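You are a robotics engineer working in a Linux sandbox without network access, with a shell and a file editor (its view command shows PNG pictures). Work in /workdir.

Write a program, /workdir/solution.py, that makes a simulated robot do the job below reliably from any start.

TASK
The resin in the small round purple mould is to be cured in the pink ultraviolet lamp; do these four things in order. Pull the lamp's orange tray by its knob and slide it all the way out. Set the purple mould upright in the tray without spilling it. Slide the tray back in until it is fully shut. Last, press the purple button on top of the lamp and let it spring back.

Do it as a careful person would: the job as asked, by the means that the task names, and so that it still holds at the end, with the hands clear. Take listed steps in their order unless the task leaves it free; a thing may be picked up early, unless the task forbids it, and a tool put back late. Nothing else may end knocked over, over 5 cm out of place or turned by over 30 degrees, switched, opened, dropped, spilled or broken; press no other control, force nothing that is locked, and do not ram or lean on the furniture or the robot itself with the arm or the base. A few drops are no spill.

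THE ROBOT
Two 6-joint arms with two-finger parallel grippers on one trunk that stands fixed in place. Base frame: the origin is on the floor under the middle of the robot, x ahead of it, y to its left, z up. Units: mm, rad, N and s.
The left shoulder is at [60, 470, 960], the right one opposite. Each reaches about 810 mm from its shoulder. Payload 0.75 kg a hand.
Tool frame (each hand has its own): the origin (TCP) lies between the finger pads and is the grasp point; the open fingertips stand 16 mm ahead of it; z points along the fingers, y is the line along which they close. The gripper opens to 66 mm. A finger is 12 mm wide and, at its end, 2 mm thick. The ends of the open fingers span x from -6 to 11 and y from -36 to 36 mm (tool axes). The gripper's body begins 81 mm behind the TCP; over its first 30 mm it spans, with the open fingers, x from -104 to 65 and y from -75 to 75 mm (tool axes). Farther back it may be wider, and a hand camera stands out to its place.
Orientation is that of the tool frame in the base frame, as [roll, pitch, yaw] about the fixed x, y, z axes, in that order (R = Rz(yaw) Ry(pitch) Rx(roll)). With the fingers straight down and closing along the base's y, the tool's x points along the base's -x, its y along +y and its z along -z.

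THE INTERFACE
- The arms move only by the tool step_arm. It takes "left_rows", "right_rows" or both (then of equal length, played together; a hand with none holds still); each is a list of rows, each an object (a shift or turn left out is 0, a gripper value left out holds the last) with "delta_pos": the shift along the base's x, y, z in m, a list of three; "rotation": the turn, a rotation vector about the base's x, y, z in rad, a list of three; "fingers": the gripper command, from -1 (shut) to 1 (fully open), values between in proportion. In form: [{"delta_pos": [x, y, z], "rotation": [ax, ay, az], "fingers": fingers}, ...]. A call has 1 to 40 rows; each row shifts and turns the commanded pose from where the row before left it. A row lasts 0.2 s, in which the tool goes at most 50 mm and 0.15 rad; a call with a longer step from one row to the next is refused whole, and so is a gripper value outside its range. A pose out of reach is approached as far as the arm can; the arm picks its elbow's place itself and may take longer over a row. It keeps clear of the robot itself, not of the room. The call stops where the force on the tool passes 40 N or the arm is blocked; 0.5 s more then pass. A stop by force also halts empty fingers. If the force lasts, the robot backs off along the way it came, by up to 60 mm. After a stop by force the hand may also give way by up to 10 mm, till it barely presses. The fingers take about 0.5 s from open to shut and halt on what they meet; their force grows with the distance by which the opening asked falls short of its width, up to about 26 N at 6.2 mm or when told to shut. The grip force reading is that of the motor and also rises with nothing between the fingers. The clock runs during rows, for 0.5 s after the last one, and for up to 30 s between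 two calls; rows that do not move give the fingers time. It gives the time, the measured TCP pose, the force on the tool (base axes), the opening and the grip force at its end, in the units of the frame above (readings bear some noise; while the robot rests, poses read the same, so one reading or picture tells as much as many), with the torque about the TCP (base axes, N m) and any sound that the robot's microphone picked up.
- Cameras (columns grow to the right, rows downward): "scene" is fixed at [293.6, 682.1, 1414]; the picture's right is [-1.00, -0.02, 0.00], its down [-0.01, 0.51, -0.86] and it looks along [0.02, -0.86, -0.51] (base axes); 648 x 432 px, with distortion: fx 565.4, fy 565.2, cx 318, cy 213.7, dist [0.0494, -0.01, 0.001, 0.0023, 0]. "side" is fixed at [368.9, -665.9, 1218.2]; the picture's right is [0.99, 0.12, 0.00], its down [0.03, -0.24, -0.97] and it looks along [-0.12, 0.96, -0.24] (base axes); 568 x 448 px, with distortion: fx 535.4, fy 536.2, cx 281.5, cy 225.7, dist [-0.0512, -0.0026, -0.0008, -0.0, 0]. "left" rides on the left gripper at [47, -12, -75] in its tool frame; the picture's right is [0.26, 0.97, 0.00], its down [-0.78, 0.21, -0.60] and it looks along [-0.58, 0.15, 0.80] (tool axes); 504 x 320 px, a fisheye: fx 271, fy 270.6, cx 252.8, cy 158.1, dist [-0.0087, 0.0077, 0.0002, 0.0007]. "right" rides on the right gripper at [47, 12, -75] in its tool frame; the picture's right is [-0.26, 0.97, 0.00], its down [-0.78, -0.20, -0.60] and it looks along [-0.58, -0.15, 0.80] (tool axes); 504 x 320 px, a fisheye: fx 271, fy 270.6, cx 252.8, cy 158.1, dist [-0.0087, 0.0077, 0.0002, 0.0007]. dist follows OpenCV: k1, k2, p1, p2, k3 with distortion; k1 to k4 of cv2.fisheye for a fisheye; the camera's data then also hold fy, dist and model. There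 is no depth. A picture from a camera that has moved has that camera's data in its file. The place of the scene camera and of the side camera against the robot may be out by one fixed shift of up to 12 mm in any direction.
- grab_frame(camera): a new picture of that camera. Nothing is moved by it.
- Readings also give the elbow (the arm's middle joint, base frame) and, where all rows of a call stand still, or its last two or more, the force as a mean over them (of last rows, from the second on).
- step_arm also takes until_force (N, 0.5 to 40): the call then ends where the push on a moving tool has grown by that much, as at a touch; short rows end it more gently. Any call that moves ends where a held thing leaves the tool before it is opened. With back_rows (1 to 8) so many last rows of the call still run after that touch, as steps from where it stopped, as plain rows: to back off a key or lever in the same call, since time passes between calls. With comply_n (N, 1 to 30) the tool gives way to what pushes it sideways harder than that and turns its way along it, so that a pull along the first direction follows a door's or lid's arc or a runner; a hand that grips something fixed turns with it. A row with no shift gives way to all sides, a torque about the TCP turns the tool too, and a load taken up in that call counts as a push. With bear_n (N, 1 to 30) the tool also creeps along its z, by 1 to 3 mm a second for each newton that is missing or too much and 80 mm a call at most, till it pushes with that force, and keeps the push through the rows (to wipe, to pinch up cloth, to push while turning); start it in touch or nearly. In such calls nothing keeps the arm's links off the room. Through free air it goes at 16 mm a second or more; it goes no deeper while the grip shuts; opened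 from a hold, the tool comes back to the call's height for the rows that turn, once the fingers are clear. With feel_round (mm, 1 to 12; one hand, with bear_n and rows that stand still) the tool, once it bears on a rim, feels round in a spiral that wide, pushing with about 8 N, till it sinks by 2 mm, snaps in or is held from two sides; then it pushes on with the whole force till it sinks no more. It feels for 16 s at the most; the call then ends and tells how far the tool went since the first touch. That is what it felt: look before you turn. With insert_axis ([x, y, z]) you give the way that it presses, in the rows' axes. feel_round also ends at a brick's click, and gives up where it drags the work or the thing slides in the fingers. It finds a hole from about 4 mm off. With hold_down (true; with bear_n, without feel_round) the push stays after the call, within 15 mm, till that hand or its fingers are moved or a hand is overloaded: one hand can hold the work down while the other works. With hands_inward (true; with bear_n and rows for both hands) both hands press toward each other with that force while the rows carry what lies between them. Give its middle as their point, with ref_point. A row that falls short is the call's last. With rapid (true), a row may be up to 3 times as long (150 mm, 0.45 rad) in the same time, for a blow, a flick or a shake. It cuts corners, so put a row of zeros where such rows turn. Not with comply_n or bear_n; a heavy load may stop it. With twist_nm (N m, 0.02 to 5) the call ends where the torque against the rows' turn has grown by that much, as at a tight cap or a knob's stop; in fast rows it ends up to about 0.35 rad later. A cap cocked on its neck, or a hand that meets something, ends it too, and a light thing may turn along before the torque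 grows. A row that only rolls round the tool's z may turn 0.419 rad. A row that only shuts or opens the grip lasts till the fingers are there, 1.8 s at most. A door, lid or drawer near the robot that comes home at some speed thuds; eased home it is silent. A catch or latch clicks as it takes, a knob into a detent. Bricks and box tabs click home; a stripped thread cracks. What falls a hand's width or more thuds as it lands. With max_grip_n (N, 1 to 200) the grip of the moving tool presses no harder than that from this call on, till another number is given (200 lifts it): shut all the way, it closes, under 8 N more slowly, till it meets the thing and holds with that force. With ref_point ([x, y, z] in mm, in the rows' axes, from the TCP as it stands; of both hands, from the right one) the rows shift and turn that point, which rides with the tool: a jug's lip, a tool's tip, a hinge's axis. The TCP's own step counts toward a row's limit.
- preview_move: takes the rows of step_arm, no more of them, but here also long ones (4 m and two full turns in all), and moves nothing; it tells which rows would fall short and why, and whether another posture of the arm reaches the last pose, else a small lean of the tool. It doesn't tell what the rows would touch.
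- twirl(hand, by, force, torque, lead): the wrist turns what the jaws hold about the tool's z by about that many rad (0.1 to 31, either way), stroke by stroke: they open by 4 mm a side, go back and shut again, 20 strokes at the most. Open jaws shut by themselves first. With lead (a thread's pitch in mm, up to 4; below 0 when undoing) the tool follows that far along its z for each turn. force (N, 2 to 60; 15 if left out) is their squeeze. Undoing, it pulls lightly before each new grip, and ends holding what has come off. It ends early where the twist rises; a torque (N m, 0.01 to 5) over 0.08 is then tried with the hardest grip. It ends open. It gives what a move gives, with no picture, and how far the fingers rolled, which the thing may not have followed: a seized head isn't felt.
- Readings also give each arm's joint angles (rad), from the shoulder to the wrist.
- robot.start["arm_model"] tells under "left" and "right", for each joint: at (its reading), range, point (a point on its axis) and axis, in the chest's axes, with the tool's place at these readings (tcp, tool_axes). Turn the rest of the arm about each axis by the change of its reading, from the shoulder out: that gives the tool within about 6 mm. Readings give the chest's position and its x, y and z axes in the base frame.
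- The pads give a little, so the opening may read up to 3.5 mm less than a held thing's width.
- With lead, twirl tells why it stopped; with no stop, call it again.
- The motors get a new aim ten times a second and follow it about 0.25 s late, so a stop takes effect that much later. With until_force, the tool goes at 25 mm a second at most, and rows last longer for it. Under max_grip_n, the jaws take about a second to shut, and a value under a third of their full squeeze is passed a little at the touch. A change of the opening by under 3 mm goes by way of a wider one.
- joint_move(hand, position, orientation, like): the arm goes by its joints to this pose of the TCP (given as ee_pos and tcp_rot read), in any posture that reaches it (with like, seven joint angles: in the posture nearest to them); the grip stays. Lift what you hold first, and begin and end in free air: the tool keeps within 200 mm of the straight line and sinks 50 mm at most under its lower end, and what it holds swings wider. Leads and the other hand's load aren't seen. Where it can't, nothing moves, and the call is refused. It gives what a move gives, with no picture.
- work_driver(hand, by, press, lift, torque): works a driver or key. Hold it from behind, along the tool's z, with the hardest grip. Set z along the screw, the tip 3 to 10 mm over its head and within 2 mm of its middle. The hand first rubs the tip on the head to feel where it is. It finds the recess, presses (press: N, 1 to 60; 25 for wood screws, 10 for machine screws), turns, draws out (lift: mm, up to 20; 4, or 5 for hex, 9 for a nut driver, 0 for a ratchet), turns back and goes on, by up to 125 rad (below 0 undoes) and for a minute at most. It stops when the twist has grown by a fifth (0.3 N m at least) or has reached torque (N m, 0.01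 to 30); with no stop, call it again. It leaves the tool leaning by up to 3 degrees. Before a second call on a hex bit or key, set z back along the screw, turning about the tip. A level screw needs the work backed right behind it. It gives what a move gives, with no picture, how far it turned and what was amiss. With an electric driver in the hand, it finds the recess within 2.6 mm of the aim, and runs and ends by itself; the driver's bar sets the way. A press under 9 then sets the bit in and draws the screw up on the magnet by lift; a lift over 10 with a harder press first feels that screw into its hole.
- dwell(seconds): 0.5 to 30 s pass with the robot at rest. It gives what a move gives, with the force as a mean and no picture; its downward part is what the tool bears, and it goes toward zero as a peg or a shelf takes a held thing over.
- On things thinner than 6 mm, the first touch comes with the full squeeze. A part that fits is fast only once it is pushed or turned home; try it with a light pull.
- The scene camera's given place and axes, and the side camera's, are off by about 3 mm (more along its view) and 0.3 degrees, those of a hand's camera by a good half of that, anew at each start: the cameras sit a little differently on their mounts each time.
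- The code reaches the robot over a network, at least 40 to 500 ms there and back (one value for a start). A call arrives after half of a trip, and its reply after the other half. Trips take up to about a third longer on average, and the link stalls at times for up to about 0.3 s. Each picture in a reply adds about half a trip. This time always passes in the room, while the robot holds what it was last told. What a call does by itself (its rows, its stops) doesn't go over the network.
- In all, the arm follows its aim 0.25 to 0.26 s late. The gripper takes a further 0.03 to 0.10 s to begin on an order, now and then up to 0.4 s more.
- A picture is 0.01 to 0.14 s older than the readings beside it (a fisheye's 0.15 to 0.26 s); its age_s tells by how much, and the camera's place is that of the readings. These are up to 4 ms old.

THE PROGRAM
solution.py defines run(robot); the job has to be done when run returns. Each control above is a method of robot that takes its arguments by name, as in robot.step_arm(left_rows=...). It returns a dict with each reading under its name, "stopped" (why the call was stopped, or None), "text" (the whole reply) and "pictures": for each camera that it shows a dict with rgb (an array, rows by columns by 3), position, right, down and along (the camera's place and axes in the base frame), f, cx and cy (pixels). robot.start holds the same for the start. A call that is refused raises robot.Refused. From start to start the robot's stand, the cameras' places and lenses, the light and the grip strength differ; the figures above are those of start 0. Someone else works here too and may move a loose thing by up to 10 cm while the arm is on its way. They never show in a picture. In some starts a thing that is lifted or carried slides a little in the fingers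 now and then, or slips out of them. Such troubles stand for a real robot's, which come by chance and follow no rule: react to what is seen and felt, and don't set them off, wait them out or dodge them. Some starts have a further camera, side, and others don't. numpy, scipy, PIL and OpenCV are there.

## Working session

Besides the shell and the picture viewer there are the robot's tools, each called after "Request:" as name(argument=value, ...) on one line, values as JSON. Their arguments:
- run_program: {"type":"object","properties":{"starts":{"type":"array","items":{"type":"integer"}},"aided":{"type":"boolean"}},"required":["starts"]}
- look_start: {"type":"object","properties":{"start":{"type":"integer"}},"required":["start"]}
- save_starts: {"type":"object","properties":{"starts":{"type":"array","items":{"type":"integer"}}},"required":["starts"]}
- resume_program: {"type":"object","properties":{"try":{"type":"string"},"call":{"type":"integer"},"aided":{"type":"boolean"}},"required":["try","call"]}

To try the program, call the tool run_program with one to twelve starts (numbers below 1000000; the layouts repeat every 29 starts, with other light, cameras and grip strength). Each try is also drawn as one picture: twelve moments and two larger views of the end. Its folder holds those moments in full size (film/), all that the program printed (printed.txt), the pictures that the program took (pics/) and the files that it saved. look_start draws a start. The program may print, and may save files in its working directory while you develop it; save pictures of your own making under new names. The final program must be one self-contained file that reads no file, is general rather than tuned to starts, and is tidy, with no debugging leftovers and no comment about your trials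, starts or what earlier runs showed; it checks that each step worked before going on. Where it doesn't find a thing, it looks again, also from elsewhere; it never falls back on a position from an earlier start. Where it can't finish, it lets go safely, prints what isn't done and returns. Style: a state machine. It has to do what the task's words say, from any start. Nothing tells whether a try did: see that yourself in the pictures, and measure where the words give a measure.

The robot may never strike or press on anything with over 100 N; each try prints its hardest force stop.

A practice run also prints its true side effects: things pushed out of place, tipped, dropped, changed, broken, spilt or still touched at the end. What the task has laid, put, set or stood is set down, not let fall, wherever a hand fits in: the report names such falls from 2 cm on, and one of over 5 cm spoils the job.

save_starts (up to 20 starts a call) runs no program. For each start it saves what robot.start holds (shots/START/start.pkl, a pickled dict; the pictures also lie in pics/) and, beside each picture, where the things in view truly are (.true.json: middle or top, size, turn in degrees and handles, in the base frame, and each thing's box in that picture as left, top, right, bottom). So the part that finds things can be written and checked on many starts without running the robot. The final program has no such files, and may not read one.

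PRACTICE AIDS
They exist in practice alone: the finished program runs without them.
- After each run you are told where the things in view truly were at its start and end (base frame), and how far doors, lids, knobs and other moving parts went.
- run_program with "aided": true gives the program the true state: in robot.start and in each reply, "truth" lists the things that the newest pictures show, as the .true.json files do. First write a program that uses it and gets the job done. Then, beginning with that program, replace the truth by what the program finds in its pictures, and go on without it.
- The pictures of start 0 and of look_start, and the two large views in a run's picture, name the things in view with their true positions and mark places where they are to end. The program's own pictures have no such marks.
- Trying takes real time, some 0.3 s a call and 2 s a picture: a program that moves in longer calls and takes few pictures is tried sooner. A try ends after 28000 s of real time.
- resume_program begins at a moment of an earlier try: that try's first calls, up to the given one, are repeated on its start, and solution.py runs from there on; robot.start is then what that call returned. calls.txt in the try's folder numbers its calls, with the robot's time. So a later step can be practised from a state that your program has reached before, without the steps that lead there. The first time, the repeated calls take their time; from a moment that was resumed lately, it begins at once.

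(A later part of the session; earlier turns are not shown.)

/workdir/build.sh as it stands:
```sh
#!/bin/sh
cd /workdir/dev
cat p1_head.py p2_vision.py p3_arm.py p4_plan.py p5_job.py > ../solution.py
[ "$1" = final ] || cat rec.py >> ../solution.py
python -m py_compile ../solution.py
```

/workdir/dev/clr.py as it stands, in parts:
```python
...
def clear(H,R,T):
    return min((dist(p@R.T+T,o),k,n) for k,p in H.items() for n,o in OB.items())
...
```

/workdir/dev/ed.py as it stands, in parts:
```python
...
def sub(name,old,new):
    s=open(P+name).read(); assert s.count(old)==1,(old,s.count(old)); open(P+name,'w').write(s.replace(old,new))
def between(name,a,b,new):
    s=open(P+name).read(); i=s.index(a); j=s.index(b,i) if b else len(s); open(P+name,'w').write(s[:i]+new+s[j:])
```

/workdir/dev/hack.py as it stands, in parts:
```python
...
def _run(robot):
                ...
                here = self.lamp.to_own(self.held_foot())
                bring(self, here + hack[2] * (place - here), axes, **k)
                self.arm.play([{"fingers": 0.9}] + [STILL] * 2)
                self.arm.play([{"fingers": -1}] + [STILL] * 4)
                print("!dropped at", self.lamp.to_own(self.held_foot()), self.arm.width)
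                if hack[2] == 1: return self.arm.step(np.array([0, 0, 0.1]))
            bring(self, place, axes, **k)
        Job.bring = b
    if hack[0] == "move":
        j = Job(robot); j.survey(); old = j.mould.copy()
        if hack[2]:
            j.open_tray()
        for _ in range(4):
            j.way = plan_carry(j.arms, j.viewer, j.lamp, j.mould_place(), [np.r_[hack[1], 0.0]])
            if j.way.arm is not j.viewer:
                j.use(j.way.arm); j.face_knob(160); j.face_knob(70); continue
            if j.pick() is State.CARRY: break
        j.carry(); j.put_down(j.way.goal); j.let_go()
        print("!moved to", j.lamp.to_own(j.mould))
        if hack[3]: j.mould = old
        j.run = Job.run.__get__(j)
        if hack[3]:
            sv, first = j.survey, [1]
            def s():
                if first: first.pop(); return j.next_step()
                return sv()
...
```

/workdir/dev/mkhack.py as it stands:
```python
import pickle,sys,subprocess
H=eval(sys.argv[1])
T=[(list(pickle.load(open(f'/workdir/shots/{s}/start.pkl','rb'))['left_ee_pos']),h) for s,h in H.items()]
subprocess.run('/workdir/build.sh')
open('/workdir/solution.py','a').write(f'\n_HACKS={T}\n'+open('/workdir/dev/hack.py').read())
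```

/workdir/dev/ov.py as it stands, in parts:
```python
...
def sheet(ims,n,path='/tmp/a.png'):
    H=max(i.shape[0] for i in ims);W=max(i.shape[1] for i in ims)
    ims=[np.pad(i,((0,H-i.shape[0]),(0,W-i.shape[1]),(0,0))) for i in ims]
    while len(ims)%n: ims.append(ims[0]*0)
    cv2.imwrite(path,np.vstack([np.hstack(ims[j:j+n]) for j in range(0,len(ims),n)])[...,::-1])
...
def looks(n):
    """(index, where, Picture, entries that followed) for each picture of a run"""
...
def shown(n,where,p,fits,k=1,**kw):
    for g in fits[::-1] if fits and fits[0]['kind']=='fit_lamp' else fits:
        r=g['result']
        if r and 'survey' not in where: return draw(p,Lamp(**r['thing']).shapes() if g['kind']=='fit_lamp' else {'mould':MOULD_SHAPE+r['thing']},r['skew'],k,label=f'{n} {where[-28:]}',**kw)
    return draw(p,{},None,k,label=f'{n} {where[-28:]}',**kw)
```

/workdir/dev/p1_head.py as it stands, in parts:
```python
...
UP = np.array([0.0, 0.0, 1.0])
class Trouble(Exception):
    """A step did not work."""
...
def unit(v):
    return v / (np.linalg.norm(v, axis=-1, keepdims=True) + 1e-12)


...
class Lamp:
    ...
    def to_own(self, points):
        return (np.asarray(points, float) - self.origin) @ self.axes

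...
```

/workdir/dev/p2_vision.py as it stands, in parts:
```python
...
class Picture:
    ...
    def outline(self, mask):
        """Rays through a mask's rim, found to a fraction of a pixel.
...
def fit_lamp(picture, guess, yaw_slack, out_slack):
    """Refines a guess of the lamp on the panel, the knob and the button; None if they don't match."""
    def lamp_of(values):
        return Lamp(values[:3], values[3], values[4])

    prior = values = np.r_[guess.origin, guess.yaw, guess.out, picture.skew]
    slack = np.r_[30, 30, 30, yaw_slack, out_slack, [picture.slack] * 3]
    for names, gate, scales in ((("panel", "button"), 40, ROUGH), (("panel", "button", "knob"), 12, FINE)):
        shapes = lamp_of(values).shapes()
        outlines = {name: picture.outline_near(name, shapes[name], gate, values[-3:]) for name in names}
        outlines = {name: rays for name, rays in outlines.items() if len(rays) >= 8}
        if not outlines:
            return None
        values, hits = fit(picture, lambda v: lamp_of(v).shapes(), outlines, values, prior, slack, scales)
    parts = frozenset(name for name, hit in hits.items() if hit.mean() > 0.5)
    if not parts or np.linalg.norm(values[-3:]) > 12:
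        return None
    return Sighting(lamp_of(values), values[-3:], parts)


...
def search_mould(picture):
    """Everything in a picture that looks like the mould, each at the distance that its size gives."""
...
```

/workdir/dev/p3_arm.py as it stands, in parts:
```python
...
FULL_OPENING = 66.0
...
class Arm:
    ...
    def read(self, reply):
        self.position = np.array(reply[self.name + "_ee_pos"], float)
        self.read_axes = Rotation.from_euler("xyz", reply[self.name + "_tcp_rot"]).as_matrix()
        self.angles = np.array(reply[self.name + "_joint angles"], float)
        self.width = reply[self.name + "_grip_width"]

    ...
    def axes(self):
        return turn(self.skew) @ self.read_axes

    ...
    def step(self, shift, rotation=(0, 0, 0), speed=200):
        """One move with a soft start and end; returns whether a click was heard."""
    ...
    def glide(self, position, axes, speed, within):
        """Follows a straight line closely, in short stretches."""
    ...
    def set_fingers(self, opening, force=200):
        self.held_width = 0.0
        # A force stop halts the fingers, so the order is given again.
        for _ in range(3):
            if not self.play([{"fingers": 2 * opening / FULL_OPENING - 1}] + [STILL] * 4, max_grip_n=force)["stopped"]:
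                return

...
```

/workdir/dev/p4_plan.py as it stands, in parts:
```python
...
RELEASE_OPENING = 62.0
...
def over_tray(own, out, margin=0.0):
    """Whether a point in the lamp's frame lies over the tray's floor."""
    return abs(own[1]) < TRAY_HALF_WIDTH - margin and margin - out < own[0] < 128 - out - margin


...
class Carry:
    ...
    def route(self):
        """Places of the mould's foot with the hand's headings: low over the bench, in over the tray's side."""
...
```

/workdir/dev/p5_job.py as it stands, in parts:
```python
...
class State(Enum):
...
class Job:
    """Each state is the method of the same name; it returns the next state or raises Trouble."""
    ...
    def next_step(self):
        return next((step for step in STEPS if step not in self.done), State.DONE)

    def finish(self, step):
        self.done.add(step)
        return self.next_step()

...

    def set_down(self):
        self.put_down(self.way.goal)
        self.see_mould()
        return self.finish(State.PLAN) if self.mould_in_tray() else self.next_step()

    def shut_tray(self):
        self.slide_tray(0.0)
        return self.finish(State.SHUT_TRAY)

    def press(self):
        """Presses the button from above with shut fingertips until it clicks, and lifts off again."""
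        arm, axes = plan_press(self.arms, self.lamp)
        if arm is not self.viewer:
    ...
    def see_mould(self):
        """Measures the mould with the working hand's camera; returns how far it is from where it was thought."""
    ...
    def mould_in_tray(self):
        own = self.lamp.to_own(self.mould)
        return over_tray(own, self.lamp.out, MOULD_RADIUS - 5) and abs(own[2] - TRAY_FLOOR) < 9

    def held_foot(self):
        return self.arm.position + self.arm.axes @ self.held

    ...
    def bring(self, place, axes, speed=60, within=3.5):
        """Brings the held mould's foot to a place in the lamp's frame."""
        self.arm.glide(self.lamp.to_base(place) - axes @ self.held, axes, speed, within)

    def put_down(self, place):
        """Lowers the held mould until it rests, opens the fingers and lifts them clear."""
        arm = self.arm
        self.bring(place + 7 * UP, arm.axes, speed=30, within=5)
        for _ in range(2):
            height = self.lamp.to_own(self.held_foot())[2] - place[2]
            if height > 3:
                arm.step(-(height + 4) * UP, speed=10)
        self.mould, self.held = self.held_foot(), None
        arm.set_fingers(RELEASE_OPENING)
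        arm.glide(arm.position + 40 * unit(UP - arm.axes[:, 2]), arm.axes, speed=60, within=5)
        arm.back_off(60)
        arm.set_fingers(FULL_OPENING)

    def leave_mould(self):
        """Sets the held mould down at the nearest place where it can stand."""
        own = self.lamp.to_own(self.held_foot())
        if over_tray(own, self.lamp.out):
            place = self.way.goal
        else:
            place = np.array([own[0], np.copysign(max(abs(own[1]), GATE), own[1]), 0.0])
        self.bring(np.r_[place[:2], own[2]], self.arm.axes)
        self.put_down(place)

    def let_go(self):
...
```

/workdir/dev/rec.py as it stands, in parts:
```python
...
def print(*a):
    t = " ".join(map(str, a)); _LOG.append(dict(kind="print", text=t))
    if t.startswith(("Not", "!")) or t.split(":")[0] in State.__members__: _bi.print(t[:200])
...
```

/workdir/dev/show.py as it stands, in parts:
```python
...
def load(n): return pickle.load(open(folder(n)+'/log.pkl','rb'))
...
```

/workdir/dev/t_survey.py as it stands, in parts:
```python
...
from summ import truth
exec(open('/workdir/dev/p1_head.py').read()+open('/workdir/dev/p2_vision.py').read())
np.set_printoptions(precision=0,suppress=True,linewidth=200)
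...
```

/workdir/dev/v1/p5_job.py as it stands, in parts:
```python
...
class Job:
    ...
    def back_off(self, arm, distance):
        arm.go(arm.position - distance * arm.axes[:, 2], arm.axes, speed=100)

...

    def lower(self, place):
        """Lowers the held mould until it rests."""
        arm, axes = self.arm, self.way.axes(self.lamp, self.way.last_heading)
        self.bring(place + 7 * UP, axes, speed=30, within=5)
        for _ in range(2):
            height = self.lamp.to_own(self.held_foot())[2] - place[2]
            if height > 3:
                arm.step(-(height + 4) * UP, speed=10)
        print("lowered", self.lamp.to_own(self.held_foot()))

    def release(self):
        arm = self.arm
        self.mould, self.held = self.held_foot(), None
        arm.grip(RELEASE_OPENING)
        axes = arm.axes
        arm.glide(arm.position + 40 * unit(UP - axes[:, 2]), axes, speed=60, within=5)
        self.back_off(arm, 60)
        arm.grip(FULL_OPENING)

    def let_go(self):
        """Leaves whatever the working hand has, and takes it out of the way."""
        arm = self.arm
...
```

```bash
cd /workdir; python - <<'E'
exec(open('dev/ed.py').read())
sub('p2_vision.py','''    parts = frozenset(name for name, hit in hits.items() if hit.mean() > 0.5)
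''','''    # The fingers may hide much of a part, and their edges then count as its outline.
    parts = frozenset(name for name, hit in hits.items() if hit.mean() > 0.35)
''')
between('p5_job.py','    def set_down(self):','    def shut_tray(self):','''    def set_down(self):
        if not self.lower(self.way.goal):
            for place, heading in reversed(self.way.route()):
                self.bring(place, self.way.axes(heading))
            raise Trouble("something keeps the mould from going down")
        self.release()
        self.see_mould()
        if self.mould_in_tray():
            return self.finish(State.PLAN)
        return State.SURVEY if over_tray(self.way.goal, self.lamp.out) else self.next_step()

''')
between('p5_job.py','    def put_down(self, place):','    def leave_mould(self):','''    def lower(self, place):
        """Lowers the held mould until it rests; returns whether it got down to the place."""
        self.bring(place + 7 * UP, self.arm.axes, speed=30, within=5)
        for limit in (12, 6.5):
            height = self.lamp.to_own(self.held_foot())[2] - place[2]
            if height > limit:
                return False
            if height > 3:
                self.arm.step(-(height + 4) * UP, speed=10)
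        return True

    def release(self):
        """Opens the fingers round the mould and lifts them clear."""
        arm = self.arm
        self.mould, self.held = self.held_foot(), None
        arm.set_fingers(RELEASE_OPENING)
        arm.glide(arm.position + 40 * unit(UP - arm.axes[:, 2]), arm.axes, speed=60, within=5)
        arm.back_off(60)
        arm.set_fingers(FULL_OPENING)

''')
sub('p5_job.py','''        self.put_down(place)
''','''        self.lower(place)
        self.release()
''')
sub('hack.py','j.put_down(j.way.goal);','j.lower(j.way.goal); j.release();')
sub('hack.py','''    if hack[0] == "move":''','''    if hack[0] == "lamp":
        carry, first = Job.carry, [1]
        def c(self):
            if first:
                first.pop(); self.lamp = replace(self.lamp, origin=self.lamp.origin + hack[1]); self.way = replace(self.way, lamp=self.lamp)
            return carry(self)
        Job.carry = c
    if hack[0] == "blind":
        ft, cnt = find_things, [0]
        def f(pictures, level=None):
            cnt[0] += 1
            print("!views", cnt[0], [(lambda r: (r[0] and r[0].origin.round(), r[1] if r[1] is None else r[1].round()))(ft([p], level)) for p in pictures[-2:]], [len(search_mould(p)) for p in pictures[-2:]])
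            return (None, None) if cnt[0] <= hack[1] else ft(pictures[-2:] if hack[2] else pictures, level)
        globals()["find_things"] = f
    if hack[0] == "move":''')
E
for r in $(ls -d runs/01[0-3]_* | sed 's/runs\/0//; s/start//'); do echo -n "$r:"; python dev/show.py $r put_down m | grep -E "put_down [lr] d \((0.0,0.0|-?[0-9.]+,-?[0-9.]+),-[0-9]" | wc -l | tr '\n' ' '; done; echo; time python dev/t_survey.py
python dev/mkhack.py '{0:("blind",3,0),1:("blind",1,1),2:("lamp",[0,-22,0]),4:("move",[-170,-130],1,1),5:("lamp",[0,-12,0]),3:("lamp",[20,0,0])}'
```

```text
10_13:2 10_14:1 10_15:1 10_9:1 11_17:1 11_18:1 11_19:1 11_20:1 11_21:1 11_22:1 11_23:1 11_24:1 11_25:1 11_29:1 11_32:1 11_9:1 12_0:2 12_1:1 12_2:2 12_3:0 12_4:0 12_5:1 13_0:3 13_1:2 13_2:2 13_3:3 13_4:0 13_5:4 
[ 1.  0.  5. -0. -0. -0.  1.  5.] [10.  9.  4.  0.  2.  6.  8.  4.] [54. 21. 13.  1. 14. 14. 21. 13.] [8]
[ 2.  1.  3.  0.  0. -0.  1.  3.] [11. 10.  6.  1.  4.  8.  9.  6.] [54. 24. 16.  6. 18. 26. 22. 16.] [8]
real	1m49.396s
user	1m48.538s
sys	0m1.072s
```

Request:
run_program(starts=[0,1,2,3,4,5])

```text
start 0: the program ran to its end; ended at 220 s after 117 calls; force stops 0; side effects: none; picture: runs/014_start0/film.png
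truly, at the start (base frame, mm): ultraviolet lamp drawer middle [481.0, 120.0, 884.0], slid to 30.0 (shut 0.0, open 110.0); charm mould middle [355.0, -80.0, 869.0], turned -90.0 degrees; ultraviolet lamp tray top [490.0, 120.0, 876.0], turned -90.0 degrees; ultraviolet lamp key middle [500.0, 60.0, 958.0], slid to -0.0 (shut 0.0, open 3.0); curing cabinet dial middle [401.0, 370.0, 940.0], turned to 0.0 degrees (shut 0.0, open 90.0); coaster mould middle [355.0, 285.0, 871.0], turned -90.0 degrees; lid middle [360.0, -340.0, 973.0], turned -90.0 degrees; ultraviolet lamp middle [540.0, 120.0, 907.0], turned -90.0 degrees; bottle warmer dial middle [441.0, -262.0, 891.0], turned to 0.0 degrees (shut 0.0, open 90.0); ultraviolet resin bottle middle [360.0, -340.0, 919.0], turned -90.0 degrees; bottle warmer middle [530.0, -200.0, 902.0], turned -90.0 degrees; curing cabinet door middle [403.0, 533.0, 974.0], turned to 0.0 degrees (shut 0.0, open 105.0); curing cabinet middle [540.0, 500.0, 970.0], turned -90.0 degrees
truly, at the end (base frame, mm): ultraviolet lamp drawer middle [512.0, 119.0, 884.0], slid to 0.0 (shut 0.0, open 110.0); charm mould middle [537.0, 100.0, 887.0], turned -59.0 degrees; ultraviolet lamp key middle [502.0, 59.0, 958.0], slid to -0.0 (shut 0.0, open 3.0); lid middle [360.0, -340.0, 973.0], turned -90.0 degrees; ultraviolet resin bottle middle [360.0, -340.0, 919.0], turned -90.0 degrees; curing cabinet dial middle [401.0, 370.0, 940.0], turned to 0.0 degrees (shut 0.0, open 90.0); coaster mould middle [355.0, 285.0, 871.0], turned -90.0 degrees; curing cabinet door middle [403.0, 533.0, 974.0], turned to 0.0 degrees (shut 0.0, open 105.0); bottle warmer dial middle [441.0, -262.0, 891.0], turned to 0.0 degrees (shut 0.0, open 90.0); curing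 cabinet middle [540.0, 500.0, 970.0], turned -90.0 degrees; bottle warmer middle [530.0, -200.0, 902.0], turned -90.0 degrees; resin pump middle [597.0, -490.0, 1096.0], slid to -0.0 (shut 0.0, open 30.0); ultraviolet lamp middle [542.0, 119.0, 907.0], turned -90.0 degrees
truly, parts that move: ultraviolet lamp drawer slides from 0 (shut) to 110 (open) mm: 30 at the start, -0 to 110 on the way, 0 at the end; ultraviolet lamp key slides from 0 (shut) to 3 (open) mm: -0 at the start, -0 to 3 on the way, -0 at the end; curing cabinet dial turns from 0 (shut) to 90 (open) degrees: 0 at the start, 0 to 0 on the way, 0 at the end; bottle warmer dial turns from 0 (shut) to 90 (open) degrees: 0 at the start, 0 to 0 on the way, 0 at the end; curing cabinet door turns from 0 (shut) to 105 (open) degrees: 0 at the start, 0 to 0 on the way, 0 at the end; resin pump slides from 0 (shut) to 30 (open) mm: -0 at the start, -0 to -0 on the way, -0 at the end
!hack ('blind', 3, 0)
!views 1 [(None, None), (None, None)] [1, 2]
!views 2 [(array([470., 122., 873.]), array([357., -77., 873.])), (None, None)] [1, 1]
!views 3 [(array([479., 118., 866.]), array([363., -70., 866.])), (None, None)] [1, 1]
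!views 4 [(array([465., 113., 870.]), array([343., -82., 870.])), (None, None)] [1, 1]

start 1: the program ran to its end; ended at 244 s after 115 calls; force stops 0; side effects: none; picture: runs/014_start1/film.png
truly, at the start (base frame, mm): ultraviolet lamp drawer middle [531.0, 20.0, 884.0], slid to 30.0 (shut 0.0, open 110.0); charm mould middle [405.0, -180.0, 869.0], turned -90.0 degrees; ultraviolet lamp tray top [540.0, 20.0, 876.0], turned -90.0 degrees; ultraviolet lamp key middle [550.0, -40.0, 958.0], slid to -0.0 (shut 0.0, open 3.0); coaster mould middle [405.0, 185.0, 871.0], turned -90.0 degrees; curing cabinet dial middle [451.0, 270.0, 940.0], turned to 0.0 degrees (shut 0.0, open 90.0); ultraviolet lamp middle [590.0, 20.0, 907.0], turned -90.0 degrees; bottle warmer dial middle [491.0, -362.0, 891.0], turned to 0.0 degrees (shut 0.0, open 90.0); ultraviolet resin bottle middle [410.0, -440.0, 919.0], turned -90.0 degrees; bottle warmer middle [580.0, -300.0, 902.0], turned -90.0 degrees; curing cabinet door middle [453.0, 433.0, 974.0], turned to 0.0 degrees (shut 0.0, open 105.0)
truly, at the end (base frame, mm): ultraviolet lamp drawer middle [561.0, 21.0, 884.0], slid to 0.0 (shut 0.0, open 110.0); charm mould middle [586.0, 7.0, 887.0], turned -87.0 degrees; ultraviolet lamp tray top [571.0, 21.0, 876.0], turned -90.0 degrees; ultraviolet lamp key middle [550.0, -39.0, 958.0], slid to -0.0 (shut 0.0, open 3.0); lid middle [410.0, -440.0, 973.0], turned -90.0 degrees; curing cabinet dial middle [451.0, 270.0, 940.0], turned to 0.0 degrees (shut 0.0, open 90.0); curing cabinet door middle [453.0, 433.0, 974.0], turned to 0.0 degrees (shut 0.0, open 105.0); ultraviolet resin bottle middle [410.0, -440.0, 919.0], turned -90.0 degrees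; coaster mould middle [405.0, 185.0, 871.0], turned -90.0 degrees; bottle warmer dial middle [491.0, -362.0, 891.0], turned to 0.0 degrees (shut 0.0, open 90.0); curing cabinet middle [590.0, 400.0, 970.0], turned -90.0 degrees; bottle warmer middle [580.0, -300.0, 902.0], turned -90.0 degrees
truly, parts that move: ultraviolet lamp drawer slides from 0 (shut) to 110 (open) mm: 30 at the start, -0 to 110 on the way, 0 at the end; ultraviolet lamp key slides from 0 (shut) to 3 (open) mm: -0 at the start, -0 to 3 on the way, -0 at the end; curing cabinet dial turns from 0 (shut) to 90 (open) degrees: 0 at the start, 0 to 0 on the way, 0 at the end; bottle warmer dial turns from 0 (shut) to 90 (open) degrees: 0 at the start, 0 to 0 on the way, 0 at the end; curing cabinet door turns from 0 (shut) to 105 (open) degrees: 0 at the start, 0 to 0 on the way, 0 at the end
!hack ('blind', 1, 1)
!views 1 [(array([526.,  48., 863.]), None), (array([532.,   8., 859.]), array([ 387., -176.,  859.]))] [0, 2]
!views 2 [(array([525.,  50., 862.]), None), (array([493., -10., 895.]), array([ 370., -200.,  895.]))] [1, 1]

start 2: the program ran to its end; ended at 359 s after 175 calls; force stops 0; side effects: none; picture: runs/014_start2/film.png
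truly, at the start (base frame, mm): ultraviolet lamp drawer middle [531.0, 70.0, 884.0], slid to 30.0 (shut 0.0, open 110.0); charm mould middle [405.0, -130.0, 869.0], turned -90.0 degrees; ultraviolet lamp tray top [540.0, 70.0, 876.0], turned -90.0 degrees; ultraviolet lamp key middle [550.0, 10.0, 958.0], slid to -0.0 (shut 0.0, open 3.0); coaster mould middle [405.0, 235.0, 871.0], turned -90.0 degrees; curing cabinet dial middle [451.0, 320.0, 940.0], turned to 0.0 degrees (shut 0.0, open 90.0); lid middle [410.0, -390.0, 973.0], turned -90.0 degrees; bottle warmer dial middle [491.0, -312.0, 891.0], turned to 0.0 degrees (shut 0.0, open 90.0); ultraviolet lamp middle [590.0, 70.0, 907.0], turned -90.0 degrees; ultraviolet resin bottle middle [410.0, -390.0, 919.0], turned -90.0 degrees; bottle warmer middle [580.0, -250.0, 902.0], turned -90.0 degrees; curing cabinet door middle [453.0, 483.0, 974.0], turned to 0.0 degrees (shut 0.0, open 105.0)
truly, at the end (base frame, mm): ultraviolet lamp drawer middle [562.0, 67.0, 884.0], slid to 0.0 (shut 0.0, open 110.0); charm mould middle [581.0, 32.0, 887.0], turned -87.0 degrees; ultraviolet lamp key middle [553.0, 7.0, 958.0], slid to -0.0 (shut 0.0, open 3.0); lid middle [410.0, -390.0, 973.0], turned -90.0 degrees; curing cabinet dial middle [451.0, 320.0, 940.0], turned to 0.0 degrees (shut 0.0, open 90.0); ultraviolet resin bottle middle [410.0, -390.0, 919.0], turned -90.0 degrees; curing cabinet door middle [453.0, 483.0, 974.0], turned to 0.0 degrees (shut 0.0, open 105.0); coaster mould middle [405.0, 235.0, 871.0], turned -90.0 degrees; bottle warmer dial middle [491.0, -312.0, 891.0], turned to 0.0 degrees (shut 0.0, open 90.0); curing cabinet middle [590.0, 450.0, 970.0], turned -90.0 degrees; bottle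 warmer middle [580.0, -250.0, 902.0], turned -90.0 degrees
truly, parts that move: ultraviolet lamp drawer slides from 0 (shut) to 110 (open) mm: 30 at the start, -0 to 110 on the way, 0 at the end; ultraviolet lamp key slides from 0 (shut) to 3 (open) mm: -0 at the start, -0 to 3 on the way, -0 at the end; curing cabinet dial turns from 0 (shut) to 90 (open) degrees: 0 at the start, 0 to 0 on the way, 0 at the end; bottle warmer dial turns from 0 (shut) to 90 (open) degrees: 0 at the start, 0 to 0 on the way, 0 at the end; curing cabinet door turns from 0 (shut) to 105 (open) degrees: 0 at the start, 0 to 0 on the way, 0 at the end
!hack ('lamp', [0, -22, 0])
SET_DOWN: something keeps the mould from going down

start 3: the program ran to its end; ended at 199 s after 103 calls; force stops 0; side effects: none; picture: runs/014_start3/film.png
truly, at the start (base frame, mm): ultraviolet lamp drawer middle [481.0, 120.0, 884.0], slid to 30.0 (shut 0.0, open 110.0); charm mould middle [355.0, -80.0, 869.0], turned -90.0 degrees; ultraviolet lamp tray top [490.0, 120.0, 876.0], turned -90.0 degrees; ultraviolet lamp key middle [500.0, 60.0, 958.0], slid to -0.0 (shut 0.0, open 3.0); curing cabinet dial middle [401.0, 370.0, 940.0], turned to 0.0 degrees (shut 0.0, open 90.0); coaster mould middle [355.0, 285.0, 871.0], turned -90.0 degrees; lid middle [360.0, -340.0, 973.0], turned -90.0 degrees; ultraviolet lamp middle [540.0, 120.0, 907.0], turned -90.0 degrees; bottle warmer dial middle [441.0, -262.0, 891.0], turned to 0.0 degrees (shut 0.0, open 90.0); ultraviolet resin bottle middle [360.0, -340.0, 919.0], turned -90.0 degrees; bottle warmer middle [530.0, -200.0, 902.0], turned -90.0 degrees; curing cabinet door middle [403.0, 533.0, 974.0], turned to 0.0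 degrees (shut 0.0, open 105.0); curing cabinet middle [540.0, 500.0, 970.0], turned -90.0 degrees
truly, at the end (base frame, mm): ultraviolet lamp drawer middle [509.0, 118.0, 884.0], slid to 0.0 (shut 0.0, open 110.0); charm mould middle [552.0, 100.0, 887.0], turned -39.0 degrees; ultraviolet lamp key middle [500.0, 57.0, 958.0], slid to -0.0 (shut 0.0, open 3.0); lid middle [360.0, -340.0, 973.0], turned -90.0 degrees; ultraviolet resin bottle middle [360.0, -340.0, 919.0], turned -90.0 degrees; curing cabinet dial middle [401.0, 370.0, 940.0], turned to 0.0 degrees (shut 0.0, open 90.0); coaster mould middle [355.0, 285.0, 871.0], turned -90.0 degrees; curing cabinet door middle [403.0, 533.0, 974.0], turned to 0.0 degrees (shut 0.0, open 105.0); bottle warmer dial middle [441.0, -262.0, 891.0], turned to 0.0 degrees (shut 0.0, open 90.0); curing cabinet middle [540.0, 500.0, 970.0], turned -90.0 degrees; bottle warmer middle [530.0, -200.0, 902.0], turned -90.0 degrees; resin pump middle [597.0, -490.0, 1096.0], slid to -0.0 (shut 0.0, open 30.0); ultraviolet lamp middle [539.0, 118.0, 907.0], turned -89.0 degrees
truly, parts that move: ultraviolet lamp drawer slides from 0 (shut) to 110 (open) mm: 30 at the start, -0 to 110 on the way, 0 at the end; ultraviolet lamp key slides from 0 (shut) to 3 (open) mm: -0 at the start, -0 to 3 on the way, -0 at the end; curing cabinet dial turns from 0 (shut) to 90 (open) degrees: 0 at the start, 0 to 0 on the way, 0 at the end; bottle warmer dial turns from 0 (shut) to 90 (open) degrees: 0 at the start, 0 to 0 on the way, 0 at the end; curing cabinet door turns from 0 (shut) to 105 (open) degrees: 0 at the start, 0 to 0 on the way, 0 at the end; resin pump slides from 0 (shut) to 30 (open) mm: -0 at the start, -0 to -0 on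 the way, -0 at the end
!hack ('lamp', [20, 0, 0])

start 4: the program ran to its end; ended at 547 s after 297 calls; force stops 0; side effects: something was spilt; picture: runs/014_start4/film.png
truly, at the start (base frame, mm): ultraviolet lamp drawer middle [531.0, 20.0, 884.0], slid to 30.0 (shut 0.0, open 110.0); charm mould middle [405.0, -180.0, 869.0], turned -90.0 degrees; ultraviolet lamp tray top [540.0, 20.0, 876.0], turned -90.0 degrees; ultraviolet lamp key middle [550.0, -40.0, 958.0], slid to -0.0 (shut 0.0, open 3.0); coaster mould middle [405.0, 185.0, 871.0], turned -90.0 degrees; curing cabinet dial middle [451.0, 270.0, 940.0], turned to 0.0 degrees (shut 0.0, open 90.0); ultraviolet lamp middle [590.0, 20.0, 907.0], turned -90.0 degrees; lid middle [410.0, -440.0, 973.0], turned -90.0 degrees; curing cabinet door middle [453.0, 433.0, 974.0], turned to 0.0 degrees (shut 0.0, open 105.0); bottle warmer dial middle [491.0, -362.0, 891.0], turned to 0.0 degrees (shut 0.0, open 90.0); ultraviolet resin bottle middle [410.0, -440.0, 919.0], turned -90.0 degrees; bottle warmer middle [580.0, -300.0, 902.0], turned -90.0 degrees; curing cabinet middle [590.0, 400.0, 970.0], turned -90.0 degrees
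truly, at the end (base frame, mm): ultraviolet lamp drawer middle [451.0, 21.0, 884.0], slid to 110.0 (shut 0.0, open 110.0); ultraviolet lamp tray top [460.0, 21.0, 876.0], turned -90.0 degrees; ultraviolet lamp key middle [550.0, -40.0, 958.0], slid to -0.0 (shut 0.0, open 3.0); lid middle [410.0, -440.0, 973.0], turned -90.0 degrees; curing cabinet dial middle [451.0, 270.0, 940.0], turned to 0.0 degrees (shut 0.0, open 90.0); curing cabinet door middle [453.0, 433.0, 974.0], turned to 0.0 degrees (shut 0.0, open 105.0); ultraviolet resin bottle middle [410.0, -440.0, 919.0], turned -90.0 degrees; coaster mould middle [405.0, 185.0, 871.0], turned -90.0 degrees; bottle warmer dial middle [491.0, -362.0, 891.0], turned to 0.0 degrees (shut 0.0, open 90.0); curing cabinet middle [590.0, 400.0, 970.0], turned -90.0 degrees; bottle warmer middle [580.0, -300.0, 902.0], turned -90.0 degrees
truly, parts that move: ultraviolet lamp drawer slides from 0 (shut) to 110 (open) mm: 30 at the start, 29.2 to 110 on the way, 110 at the end; ultraviolet lamp key slides from 0 (shut) to 3 (open) mm: -0 at the start, -0 to -0 on the way, -0 at the end; curing cabinet dial turns from 0 (shut) to 90 (open) degrees: 0 at the start, 0 to 0 on the way, 0 at the end; curing cabinet door turns from 0 (shut) to 105 (open) degrees: 0 at the start, 0 to 0 on the way, 0 at the end; bottle warmer dial turns from 0 (shut) to 90 (open) degrees: 0 at the start, 0 to 0 on the way, 0 at the end; vent valve turns from 0 (shut) to 90 (open) degrees: 0 at the start, 0 to 0 on the way, 0 at the end
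!hack ('move', [-170, -130], 1, 1)
!moved to [-168.6 -126.     0.3]
PICK: the right hand does not see the mould
PICK: the right hand does not see the mould
PICK: the right hand does not see the mould
PICK: the right hand does not see the mould
PICK: the right hand does not see the mould
PICK: the right hand does not see the mould
Not done: set the mould in the tray; shut the tray; press the button

start 5: the program ran to its end; ended at 237 s after 108 calls; force stops 0; side effects: none; picture: runs/014_start5/film.png
truly, at the start (base frame, mm): ultraviolet lamp drawer middle [531.0, 70.0, 884.0], slid to 30.0 (shut 0.0, open 110.0); charm mould middle [405.0, -130.0, 869.0], turned -90.0 degrees; ultraviolet lamp tray top [540.0, 70.0, 876.0], turned -90.0 degrees; ultraviolet lamp key middle [550.0, 10.0, 958.0], slid to -0.0 (shut 0.0, open 3.0); curing cabinet dial middle [451.0, 320.0, 940.0], turned to 0.0 degrees (shut 0.0, open 90.0); coaster mould middle [405.0, 235.0, 871.0], turned -90.0 degrees; ultraviolet lamp middle [590.0, 70.0, 907.0], turned -90.0 degrees; lid middle [410.0, -390.0, 973.0], turned -90.0 degrees; curing cabinet door middle [453.0, 483.0, 974.0], turned to 0.0 degrees (shut 0.0, open 105.0); bottle warmer dial middle [491.0, -312.0, 891.0], turned to 0.0 degrees (shut 0.0, open 90.0); ultraviolet resin bottle middle [410.0, -390.0, 919.0], turned -90.0 degrees; curing cabinet middle [590.0, 450.0, 970.0], turned -90.0 degrees; bottle warmer middle [580.0, -250.0, 902.0], turned -90.0 degrees
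truly, at the end (base frame, mm): ultraviolet lamp drawer middle [559.0, 67.0, 884.0], slid to 0.0 (shut 0.0, open 110.0); charm mould middle [585.0, 25.0, 887.0], turned -79.0 degrees; ultraviolet lamp tray top [568.0, 68.0, 876.0], turned -86.0 degrees; ultraviolet lamp key middle [552.0, 6.0, 958.0], slid to -0.0 (shut 0.0, open 3.0); lid middle [410.0, -390.0, 973.0], turned -90.0 degrees; curing cabinet dial middle [451.0, 320.0, 940.0], turned to 0.0 degrees (shut 0.0, open 90.0); ultraviolet resin bottle middle [410.0, -390.0, 919.0], turned -90.0 degrees; curing cabinet door middle [453.0, 483.0, 974.0], turned to 0.0 degrees (shut 0.0, open 105.0); coaster mould middle [405.0, 235.0, 871.0], turned -90.0 degrees; bottle warmer dial middle [491.0, -312.0, 891.0], turned to 0.0 degrees (shut 0.0, open 90.0); curing cabinet middle [590.0, 450.0, 970.0], turned -90.0 degrees; bottle warmer middle [580.0, -250.0, 902.0], turned -90.0 degrees
truly, parts that move: ultraviolet lamp drawer slides from 0 (shut) to 110 (open) mm: 30 at the start, -0 to 110 on the way, 0 at the end; ultraviolet lamp key slides from 0 (shut) to 3 (open) mm: -0 at the start, -0 to 3 on the way, -0 at the end; curing cabinet dial turns from 0 (shut) to 90 (open) degrees: 0 at the start, 0 to 0 on the way, 0 at the end; curing cabinet door turns from 0 (shut) to 105 (open) degrees: 0 at the start, 0 to 0 on the way, 0 at the end; bottle warmer dial turns from 0 (shut) to 90 (open) degrees: 0 at the start, 0 to 0 on the way, 0 at the end
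!hack ('lamp', [0, -12, 0])
```

```bash
cd /workdir; cat > /tmp/x.py <<'E'
exec(open('dev/ov.py').read())
A=looks('14_4')
L=[l for l in A if l[2].cam in('right',) and ('see_held' in l[1] or 'see_mould' in l[1])]
print([(l[0],l[1]) for l in L])
ims=[shown(*l,k=1) for l in L[3:9]]
sheet(ims,3)
E
python /tmp/x.py; python dev/show.py 14_4 "" msp | awk '/moved to/{exit} {print}' | tail -22 | cut -c1-140
```

```text
[(35, 'pick/g/see_mould'), (37, 'pick/g/see_mould'), (39, 'pick/g/see_mould'), (42, 'pick/g/see_mould'), (44, 'pick/g/see_held'), (47, 'carry/g/see_held'), (52, 'carry/g/see_held'), (67, 'pick/g/see_mould'), (105, 'pick/g/see_mould'), (144, 'pick/g/see_mould'), (183, 'pick/g/see_mould'), (221, 'pick/g/see_mould'), (260, 'pick/g/see_mould')]
   >> held [-1.1 -0.4 19.8] 52.6
45 bring r d (1.8,2.3,28.6) p (406.1,-182.3,892.5) F -0,1,-9 w 52.6  
46 bring r d (0.4,2.1,3.8) p (408.5,-180.3,898.5) F -2,-3,-8 w 52.6  
   79 carry mould (411.0,-179.9,879.0) skew (2.5,0.9,-0.3)
   >> held [-1.1 -0.2 19.7] 52.6
48 bring r d (-17.4,17.0,-17.2) p (392.0,-163.1,896.4) F -9,-12,-1 w 52.6  
49 bring r d (-15.2,19.9,0.9) p (377.4,-144.0,895.9) F -9,-12,-2 w 52.6  
50 bring r d (-16.4,19.4,0.8) p (360.9,-124.4,897.9) F -8,-13,-1 w 52.6  
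51 bring r d (-15.7,18.3,-1.8) p (345.5,-105.6,895.6) F -7,-12,-2 w 52.6  
   86 carry mould (347.9,-105.4,876.3) skew (2.5,0.7,-0.4)
   >> held [-1.1 -0.1 19.4] 52.6
53 bring r d (-0.4,-0.4,-4.7) p (345.8,-104.8,893.3) F -1,-2,4 w 52.6  
54 lower r d (0.0,0.0,-13.4) p (346.3,-102.1,884.1) F 4,6,13 w 52.6  
55 release r d (0.0,0.0,0.0) p (345.8,-103.0,880.9) F 2,0,4 w 61.7  heard: thud, thud
56 release r d (-0.2,2.4,36.9) p (343.6,-105.4,898.1) F 1,-1,-9 w 61.7  
57 release r d (-1.4,2.2,22.6) p (344.8,-102.0,920.7) F 0,-0,-9 w 61.7  
58 release r d (-10.5,-0.3,59.1) p (335.0,-100.3,980.8) F -0,0,-8 w 61.7  
59 release r d (0.0,0.0,0.0) p (334.6,-99.6,981.8) F 3,3,-6 w 65.7  
60 let_go r d (0.0,0.0,0.0) p (334.5,-99.4,982.5) F 3,3,-4 w 65.7  
61 let_go r d (-14.6,-0.4,78.7) p (323.0,-97.2,1059.3) F 0,-0,-8 w 65.7  
62 park r d (-93.0,-222.8,50.8) p (229.1,-318.2,1128.2) F 4,8,7 w 65.7  
63 park r d (0.0,0.0,0.0) p (225.4,-321.1,1127.4) F -4,-4,-6 w 65.7  
```

View /tmp/a.png

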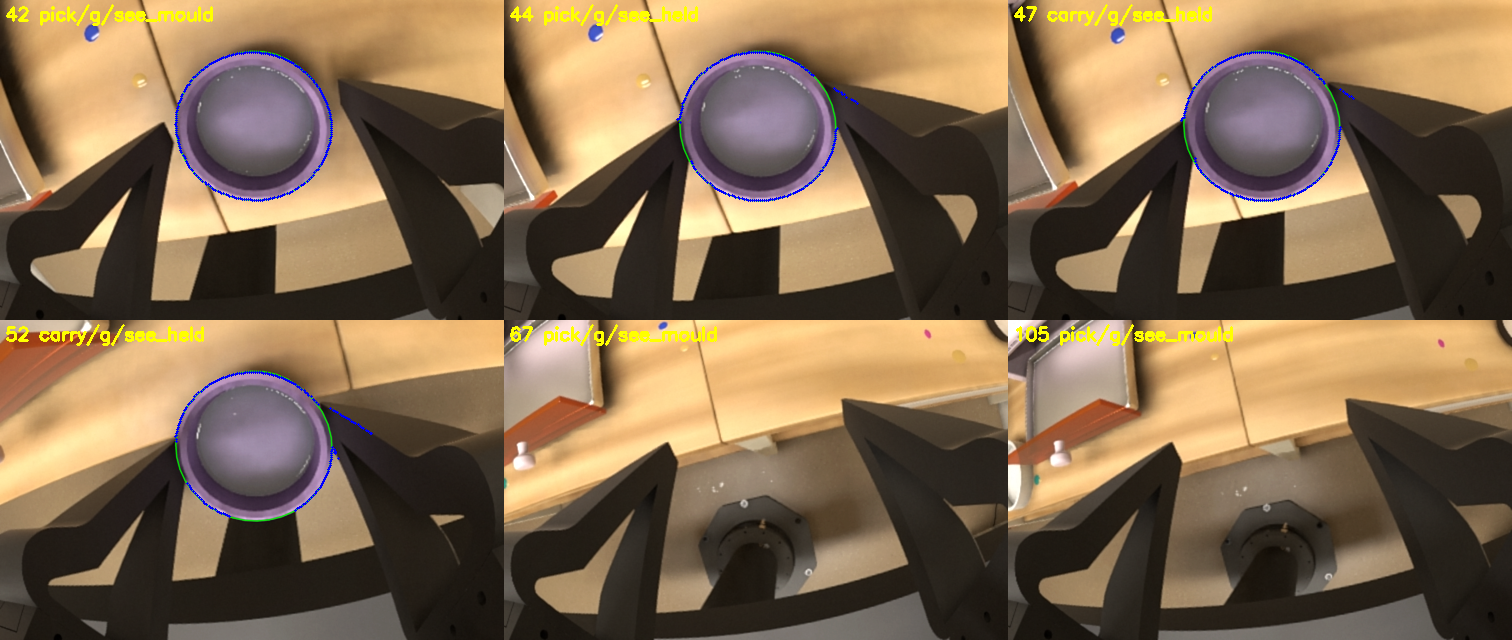

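```bash
cd /workdir; cat > /tmp/z.py <<'E'
import sys,glob,os,re; sys.path.insert(0,'/workdir/dev')
from show import load
for d in sorted(glob.glob('/workdir/runs/01[1-4]_*')):
    r=os.path.basename(d).replace('start',''); L=load(r); out=[]; on=False
    for e in L:
        if e['kind']=='step_arm' and 'reply' in e:
            h='left' if 'left_rows' in e['args'] else 'right'; f=e['args'][h+'_rows'][0].get('fingers')
            if f==-1 and e['where'].startswith('press'): on=True; continue
            if on and e['where'].startswith('press'):
                t=e['reply']['text']; out.append(('C' if 'click' in t else '-')+'%.0f'%e['reply'][h+'_contact_force'][2])
            elif 'heard' in e['reply']['text']: out.append(e['where'].split('/')[0]+':'+re.search('heard: (.*)',e['reply']['text']).group(1))
    print(r,' '.join(out),end=' | ')
E
python /tmp/z.py; ./build.sh final; python -m pyflakes solution.py; awk 'length>119{print FILENAME": "FNR": "length}' solution.py; for n in $(grep -oE "^[A-Z_]+ =" solution.py | tr -d ' ='); do c=$(grep -cw $n solution.py); [ $c -lt 2 ] && echo unused $n; done; for n in $(grep -oE "def [a-z_]+" solution.py | cut -c5-); do c=$(grep -cw $n solution.py); [ $c -lt 2 ] && echo unused $n; done
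```

```text
011_17 -7 C12 --8 | 011_18 -7 C10 --9 | 011_19 shut_tray:thud -5 C13 --8 | 011_20 -6 C10 --8 | 011_21 -7 -4 C13 --9 | 011_22 shut_tray:thud -6 C10 --8 | 011_23 -2 C16 C-8 | 011_24 --3 -7 C15 C-7 | 011_25 shut_tray:thud -5 C10 --9 | 011_29 --3 C16 C-8 | 011_32 -4 C19 C-8 | 011_9 -5 C18 --8 | 012_0 -6 C14 C-9 | 012_1 -5 C10 --8 | 012_2 -4 C13 --9 | 012_3 -7 C19 C-9 | 012_4 -6 C8 --8 | 012_5 -7 C12 --10 | 013_0 -4 C17 C-6 | 013_1 -7 C13 --9 | 013_2 -3 C11 --8 | 013_3 shut_tray:thud -3 C14 --9 | 013_4  | 013_5 -6 C12 --10 | 014_0 shut_tray:thud -4 C17 C-8 | 014_1 -0 C10 --9 | 014_2 shut_tray:thud -3 C14 --8 | 014_3 -7 C20 C-8 | 014_4 release:thud, thud | 014_5 -3 C3 --9 | unused survey
unused open_tray
unused plan
unused pick
unused set_down
unused shut_tray
python3.13: No module named pyflakes
```

```bash
cd /workdir; for r in 11_19 11_22 14_0; do echo $r; python dev/show.py $r shut_tray m | grep -A5 -E "w 2[0-9]" | head -6 | cut -c1-120; done; for r in 11_17 11_23 14_5; do echo $r; python dev/show.py $r press m | tail -4 | cut -c1-120; done; grep -h -o "heard: .*" runs/01[1-4]_*/calls.txt | sort | uniq -c
```

```text
11_19
11_22
14_0
11_17
95 press l d (0.0,0.0,0.0) p (544.6,11.9,1011.1) F -7,7,-1 w 0.0  
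96 press l d (1.3,-1.3,-17.0) p (546.0,10.3,998.5) F 2,-4,7 w 0.0  
97 press l d (-0.1,0.3,-38.4) p (548.1,9.3,969.2) F 9,-11,12 w 0.0  heard: click
98 press l d (-0.2,0.2,79.5) p (548.0,9.6,1010.4) F -4,4,-8 w 0.0  
11_23
95 press l d (0.0,0.0,0.0) p (545.4,8.6,1006.1) F -15,15,-3 w 0.0  
96 press l d (-1.2,3.2,9.3) p (546.0,10.0,993.1) F 15,-17,2 w 0.0  
97 press l d (0.2,-0.2,-59.8) p (550.7,12.5,974.5) F 11,-11,16 w 0.0  heard: click
98 press l d (-0.4,0.4,79.5) p (547.5,12.8,1009.7) F -4,5,-8 w 0.0  heard: click
14_5
101 press l d (0.0,0.0,0.0) p (546.5,9.1,1008.7) F -8,8,0 w 0.0  
102 press l d (-1.6,4.5,9.3) p (546.9,10.1,995.6) F 21,-25,3 w 0.0  
103 press l d (-0.8,2.2,-36.1) p (546.7,13.2,973.8) F 11,-13,3 w 0.0  heard: click
104 press l d (-0.2,0.2,65.6) p (548.2,13.1,1023.1) F -4,4,-9 w 0.0  
```

```bash
cd /workdir; for r in 11_19 11_22 14_0 11_25 11_17; do echo $r; python dev/show.py $r shut_tray ms | grep -B2 -A6 -m1 -E "slide_tray . d \(0.0,0.0,0.0\)" | cut -c1-120; done 2>&1 | grep -v "^--" | awk '/^[0-9]+_/{print;next} /w (19|2[0-9])/{print}' ; cat > /tmp/z.py <<'E'
import sys,glob,os,re; sys.path.insert(0,'/workdir/dev')
from show import load
import numpy as np
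for d in sorted(glob.glob('/workdir/runs/01[1-4]_*')):
    r=os.path.basename(d).replace('start',''); L=load(r); out=[]; x0=None
    for e in L:
        if e['kind']=='step_arm' and 'reply' in e and e['where'].startswith('shut_tray'):
            h='left' if 'left_rows' in e['args'] else 'right'; f=e['args'][h+'_rows'][0].get('fingers'); p=e['reply'][h+'_ee_pos']
            if f==-1: x0=p[0]; continue
            if f==1: x0=None
            if x0: out.append('%.0f'%(p[0]-x0)+('T' if 'thud' in e['reply']['text'] else ''))
    print(r,' '.join(out),end=' | ')
E
python /tmp/z.py
```

```text
11_19
11_22
14_0
93 slide_tray l d (0.0,0.0,0.0) p (326.0,116.7,899.3) F 1,-1,4 w 19.0  
94 slide_tray l d (55.0,0.4,0.0) p (378.0,116.9,899.9) F -8,8,3 w 19.0  
95 slide_tray l d (45.0,0.3,0.0) p (422.0,117.0,900.4) F -10,7,2 w 19.0  
11_25
79 slide_tray l d (0.0,0.0,0.0) p (380.0,82.9,904.1) F -5,6,3 w 21.1  
80 slide_tray l d (55.0,0.5,0.0) p (434.3,82.4,903.6) F -10,12,1 w 21.1  
81 slide_tray l d (42.7,0.4,0.0) p (478.5,81.5,903.3) F -13,15,-0 w 21.1  
82 slide_tray l d (16.5,0.2,0.0) p (490.3,78.9,902.7) F -20,18,2 w 20.7  heard: thud
83 slide_tray l d (4.7,0.0,0.0) p (493.9,77.6,902.5) F -20,16,2 w 20.7  
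11_17
011_17 54 98 111 112 | 011_18 54 98 111 112 | 011_19 53 97 113T 113 | 011_20 50 97 111 113 | 011_21 51 97 110 114 | 011_22 51 97 111T 112 | 011_23 51 98 112 113 | 011_24 52 99 110 112 | 011_25 54 98 110T 114 | 011_29 50 97 111 114 | 011_32 51 96 112 114 | 011_9 52 98 112 112 | 012_0 52 95 112 114 | 012_1 53 96 110 113 | 012_2 50 95 108 110 | 012_3 49 98 112 114 | 012_4 52 98 110 112 | 012_5 52 98 111 113 | 013_0 52 96 112 114 | 013_1 51 99 109 112 | 013_2 54 98 112 113 | 013_3 49 97 111T 114 | 013_4  | 013_5 52 97 112 114 | 014_0 52 96 110T 114 | 014_1 50 96 110 113 | 014_2 52 99 110T 112 | 014_3 52 97 112 115 | 014_4  | 014_5 52 99 111 113 | 
```

```bash
cd /workdir; cat > /tmp/x.py <<'E'
import cv2,glob,numpy as np
ims=[]
for r in ('011_start17','011_start23'):
    fs=sorted(glob.glob(f'runs/{r}/film/*'))
    for f in (fs[0],fs[-2],fs[-1]):
        im=cv2.imread(f); h,w=im.shape[:2]
        ims.append(cv2.resize(im[int(h*.25):int(h*.8),int(w*.42):int(w*.82)],(400,366)))
cv2.imwrite('/tmp/a.png',np.vstack([np.hstack(ims[:3]),np.hstack(ims[3:])]))
E
python /tmp/x.py
```

```text
(no output)
```

View /tmp/a.png

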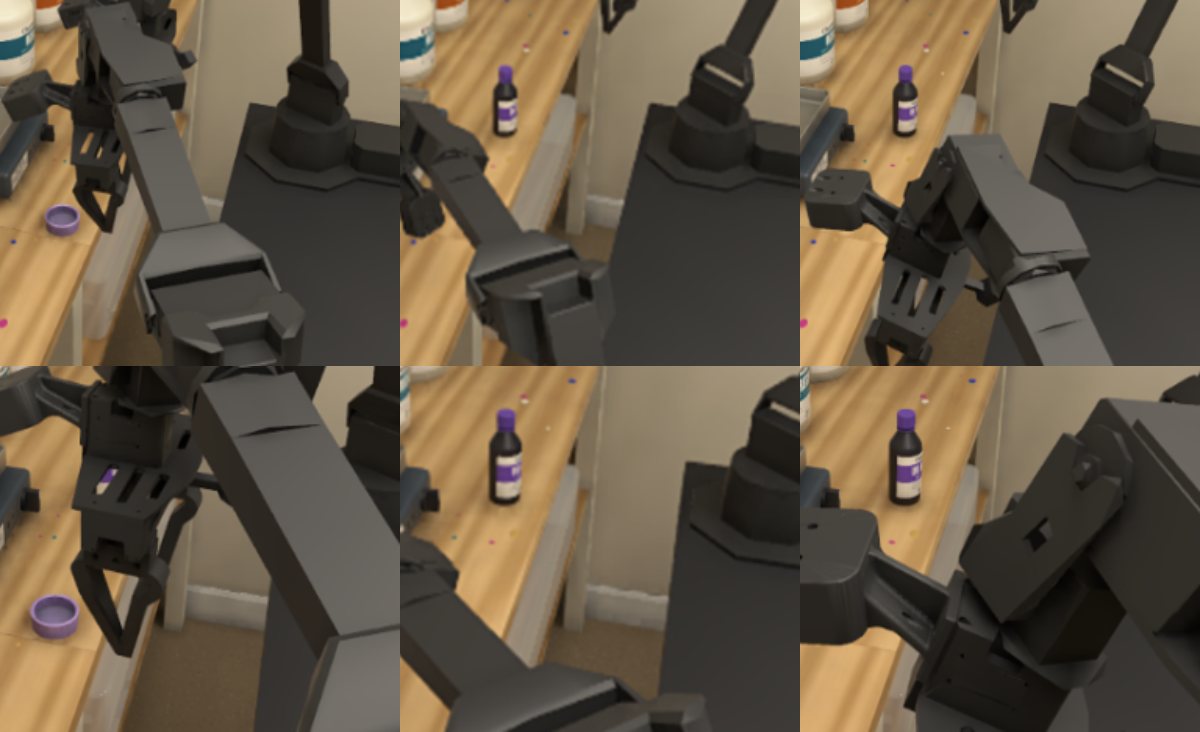

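```bash
cd /workdir; cat > /tmp/x.py <<'E'
import cv2,glob,numpy as np
ims=[]
for r in ('011_start17','011_start23'):
    fs=sorted(glob.glob(f'runs/{r}/film/*'))
    for f in (fs[0],fs[-1]):
        im=cv2.imread(f); h,w=im.shape[:2]
        ims.append(cv2.resize(im[int(h*.4):,:int(w*.5)],(330,280)))
cv2.imwrite('/tmp/a.png',np.hstack(ims))
E
python /tmp/x.py
```

```text
(no output)
```

View /tmp/a.png

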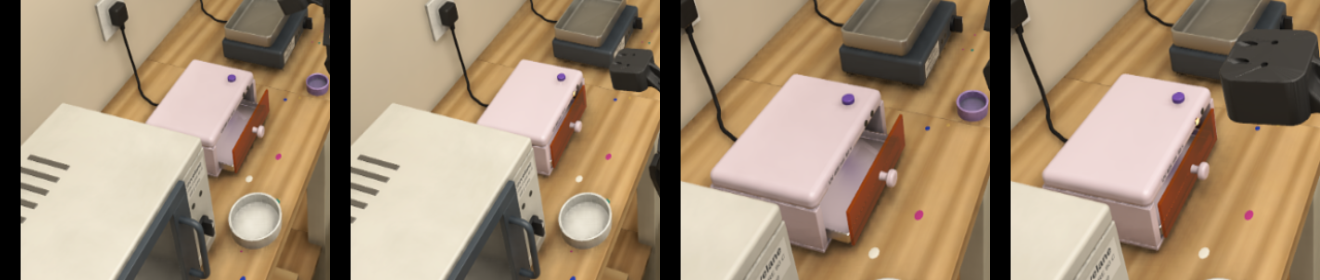

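```bash
cd /workdir; cat > /tmp/x.py <<'E'
import cv2,glob,numpy as np
ims=[]
for r,c in (('011_start17',(.32,.62)),('011_start23',(.31,.65))):
    fs=sorted(glob.glob(f'runs/{r}/film/*'))
    for f in (fs[0],fs[-1]):
        im=cv2.imread(f); h,w=im.shape[:2]
        ims.append(cv2.resize(cv2.getRectSubPix(im,(70,70),(c[0]*w+12,c[1]*h)),(280,280),interpolation=cv2.INTER_CUBIC))
cv2.imwrite('/tmp/a.png',np.hstack(ims))
E
python /tmp/x.py
```

```text
(no output)
```

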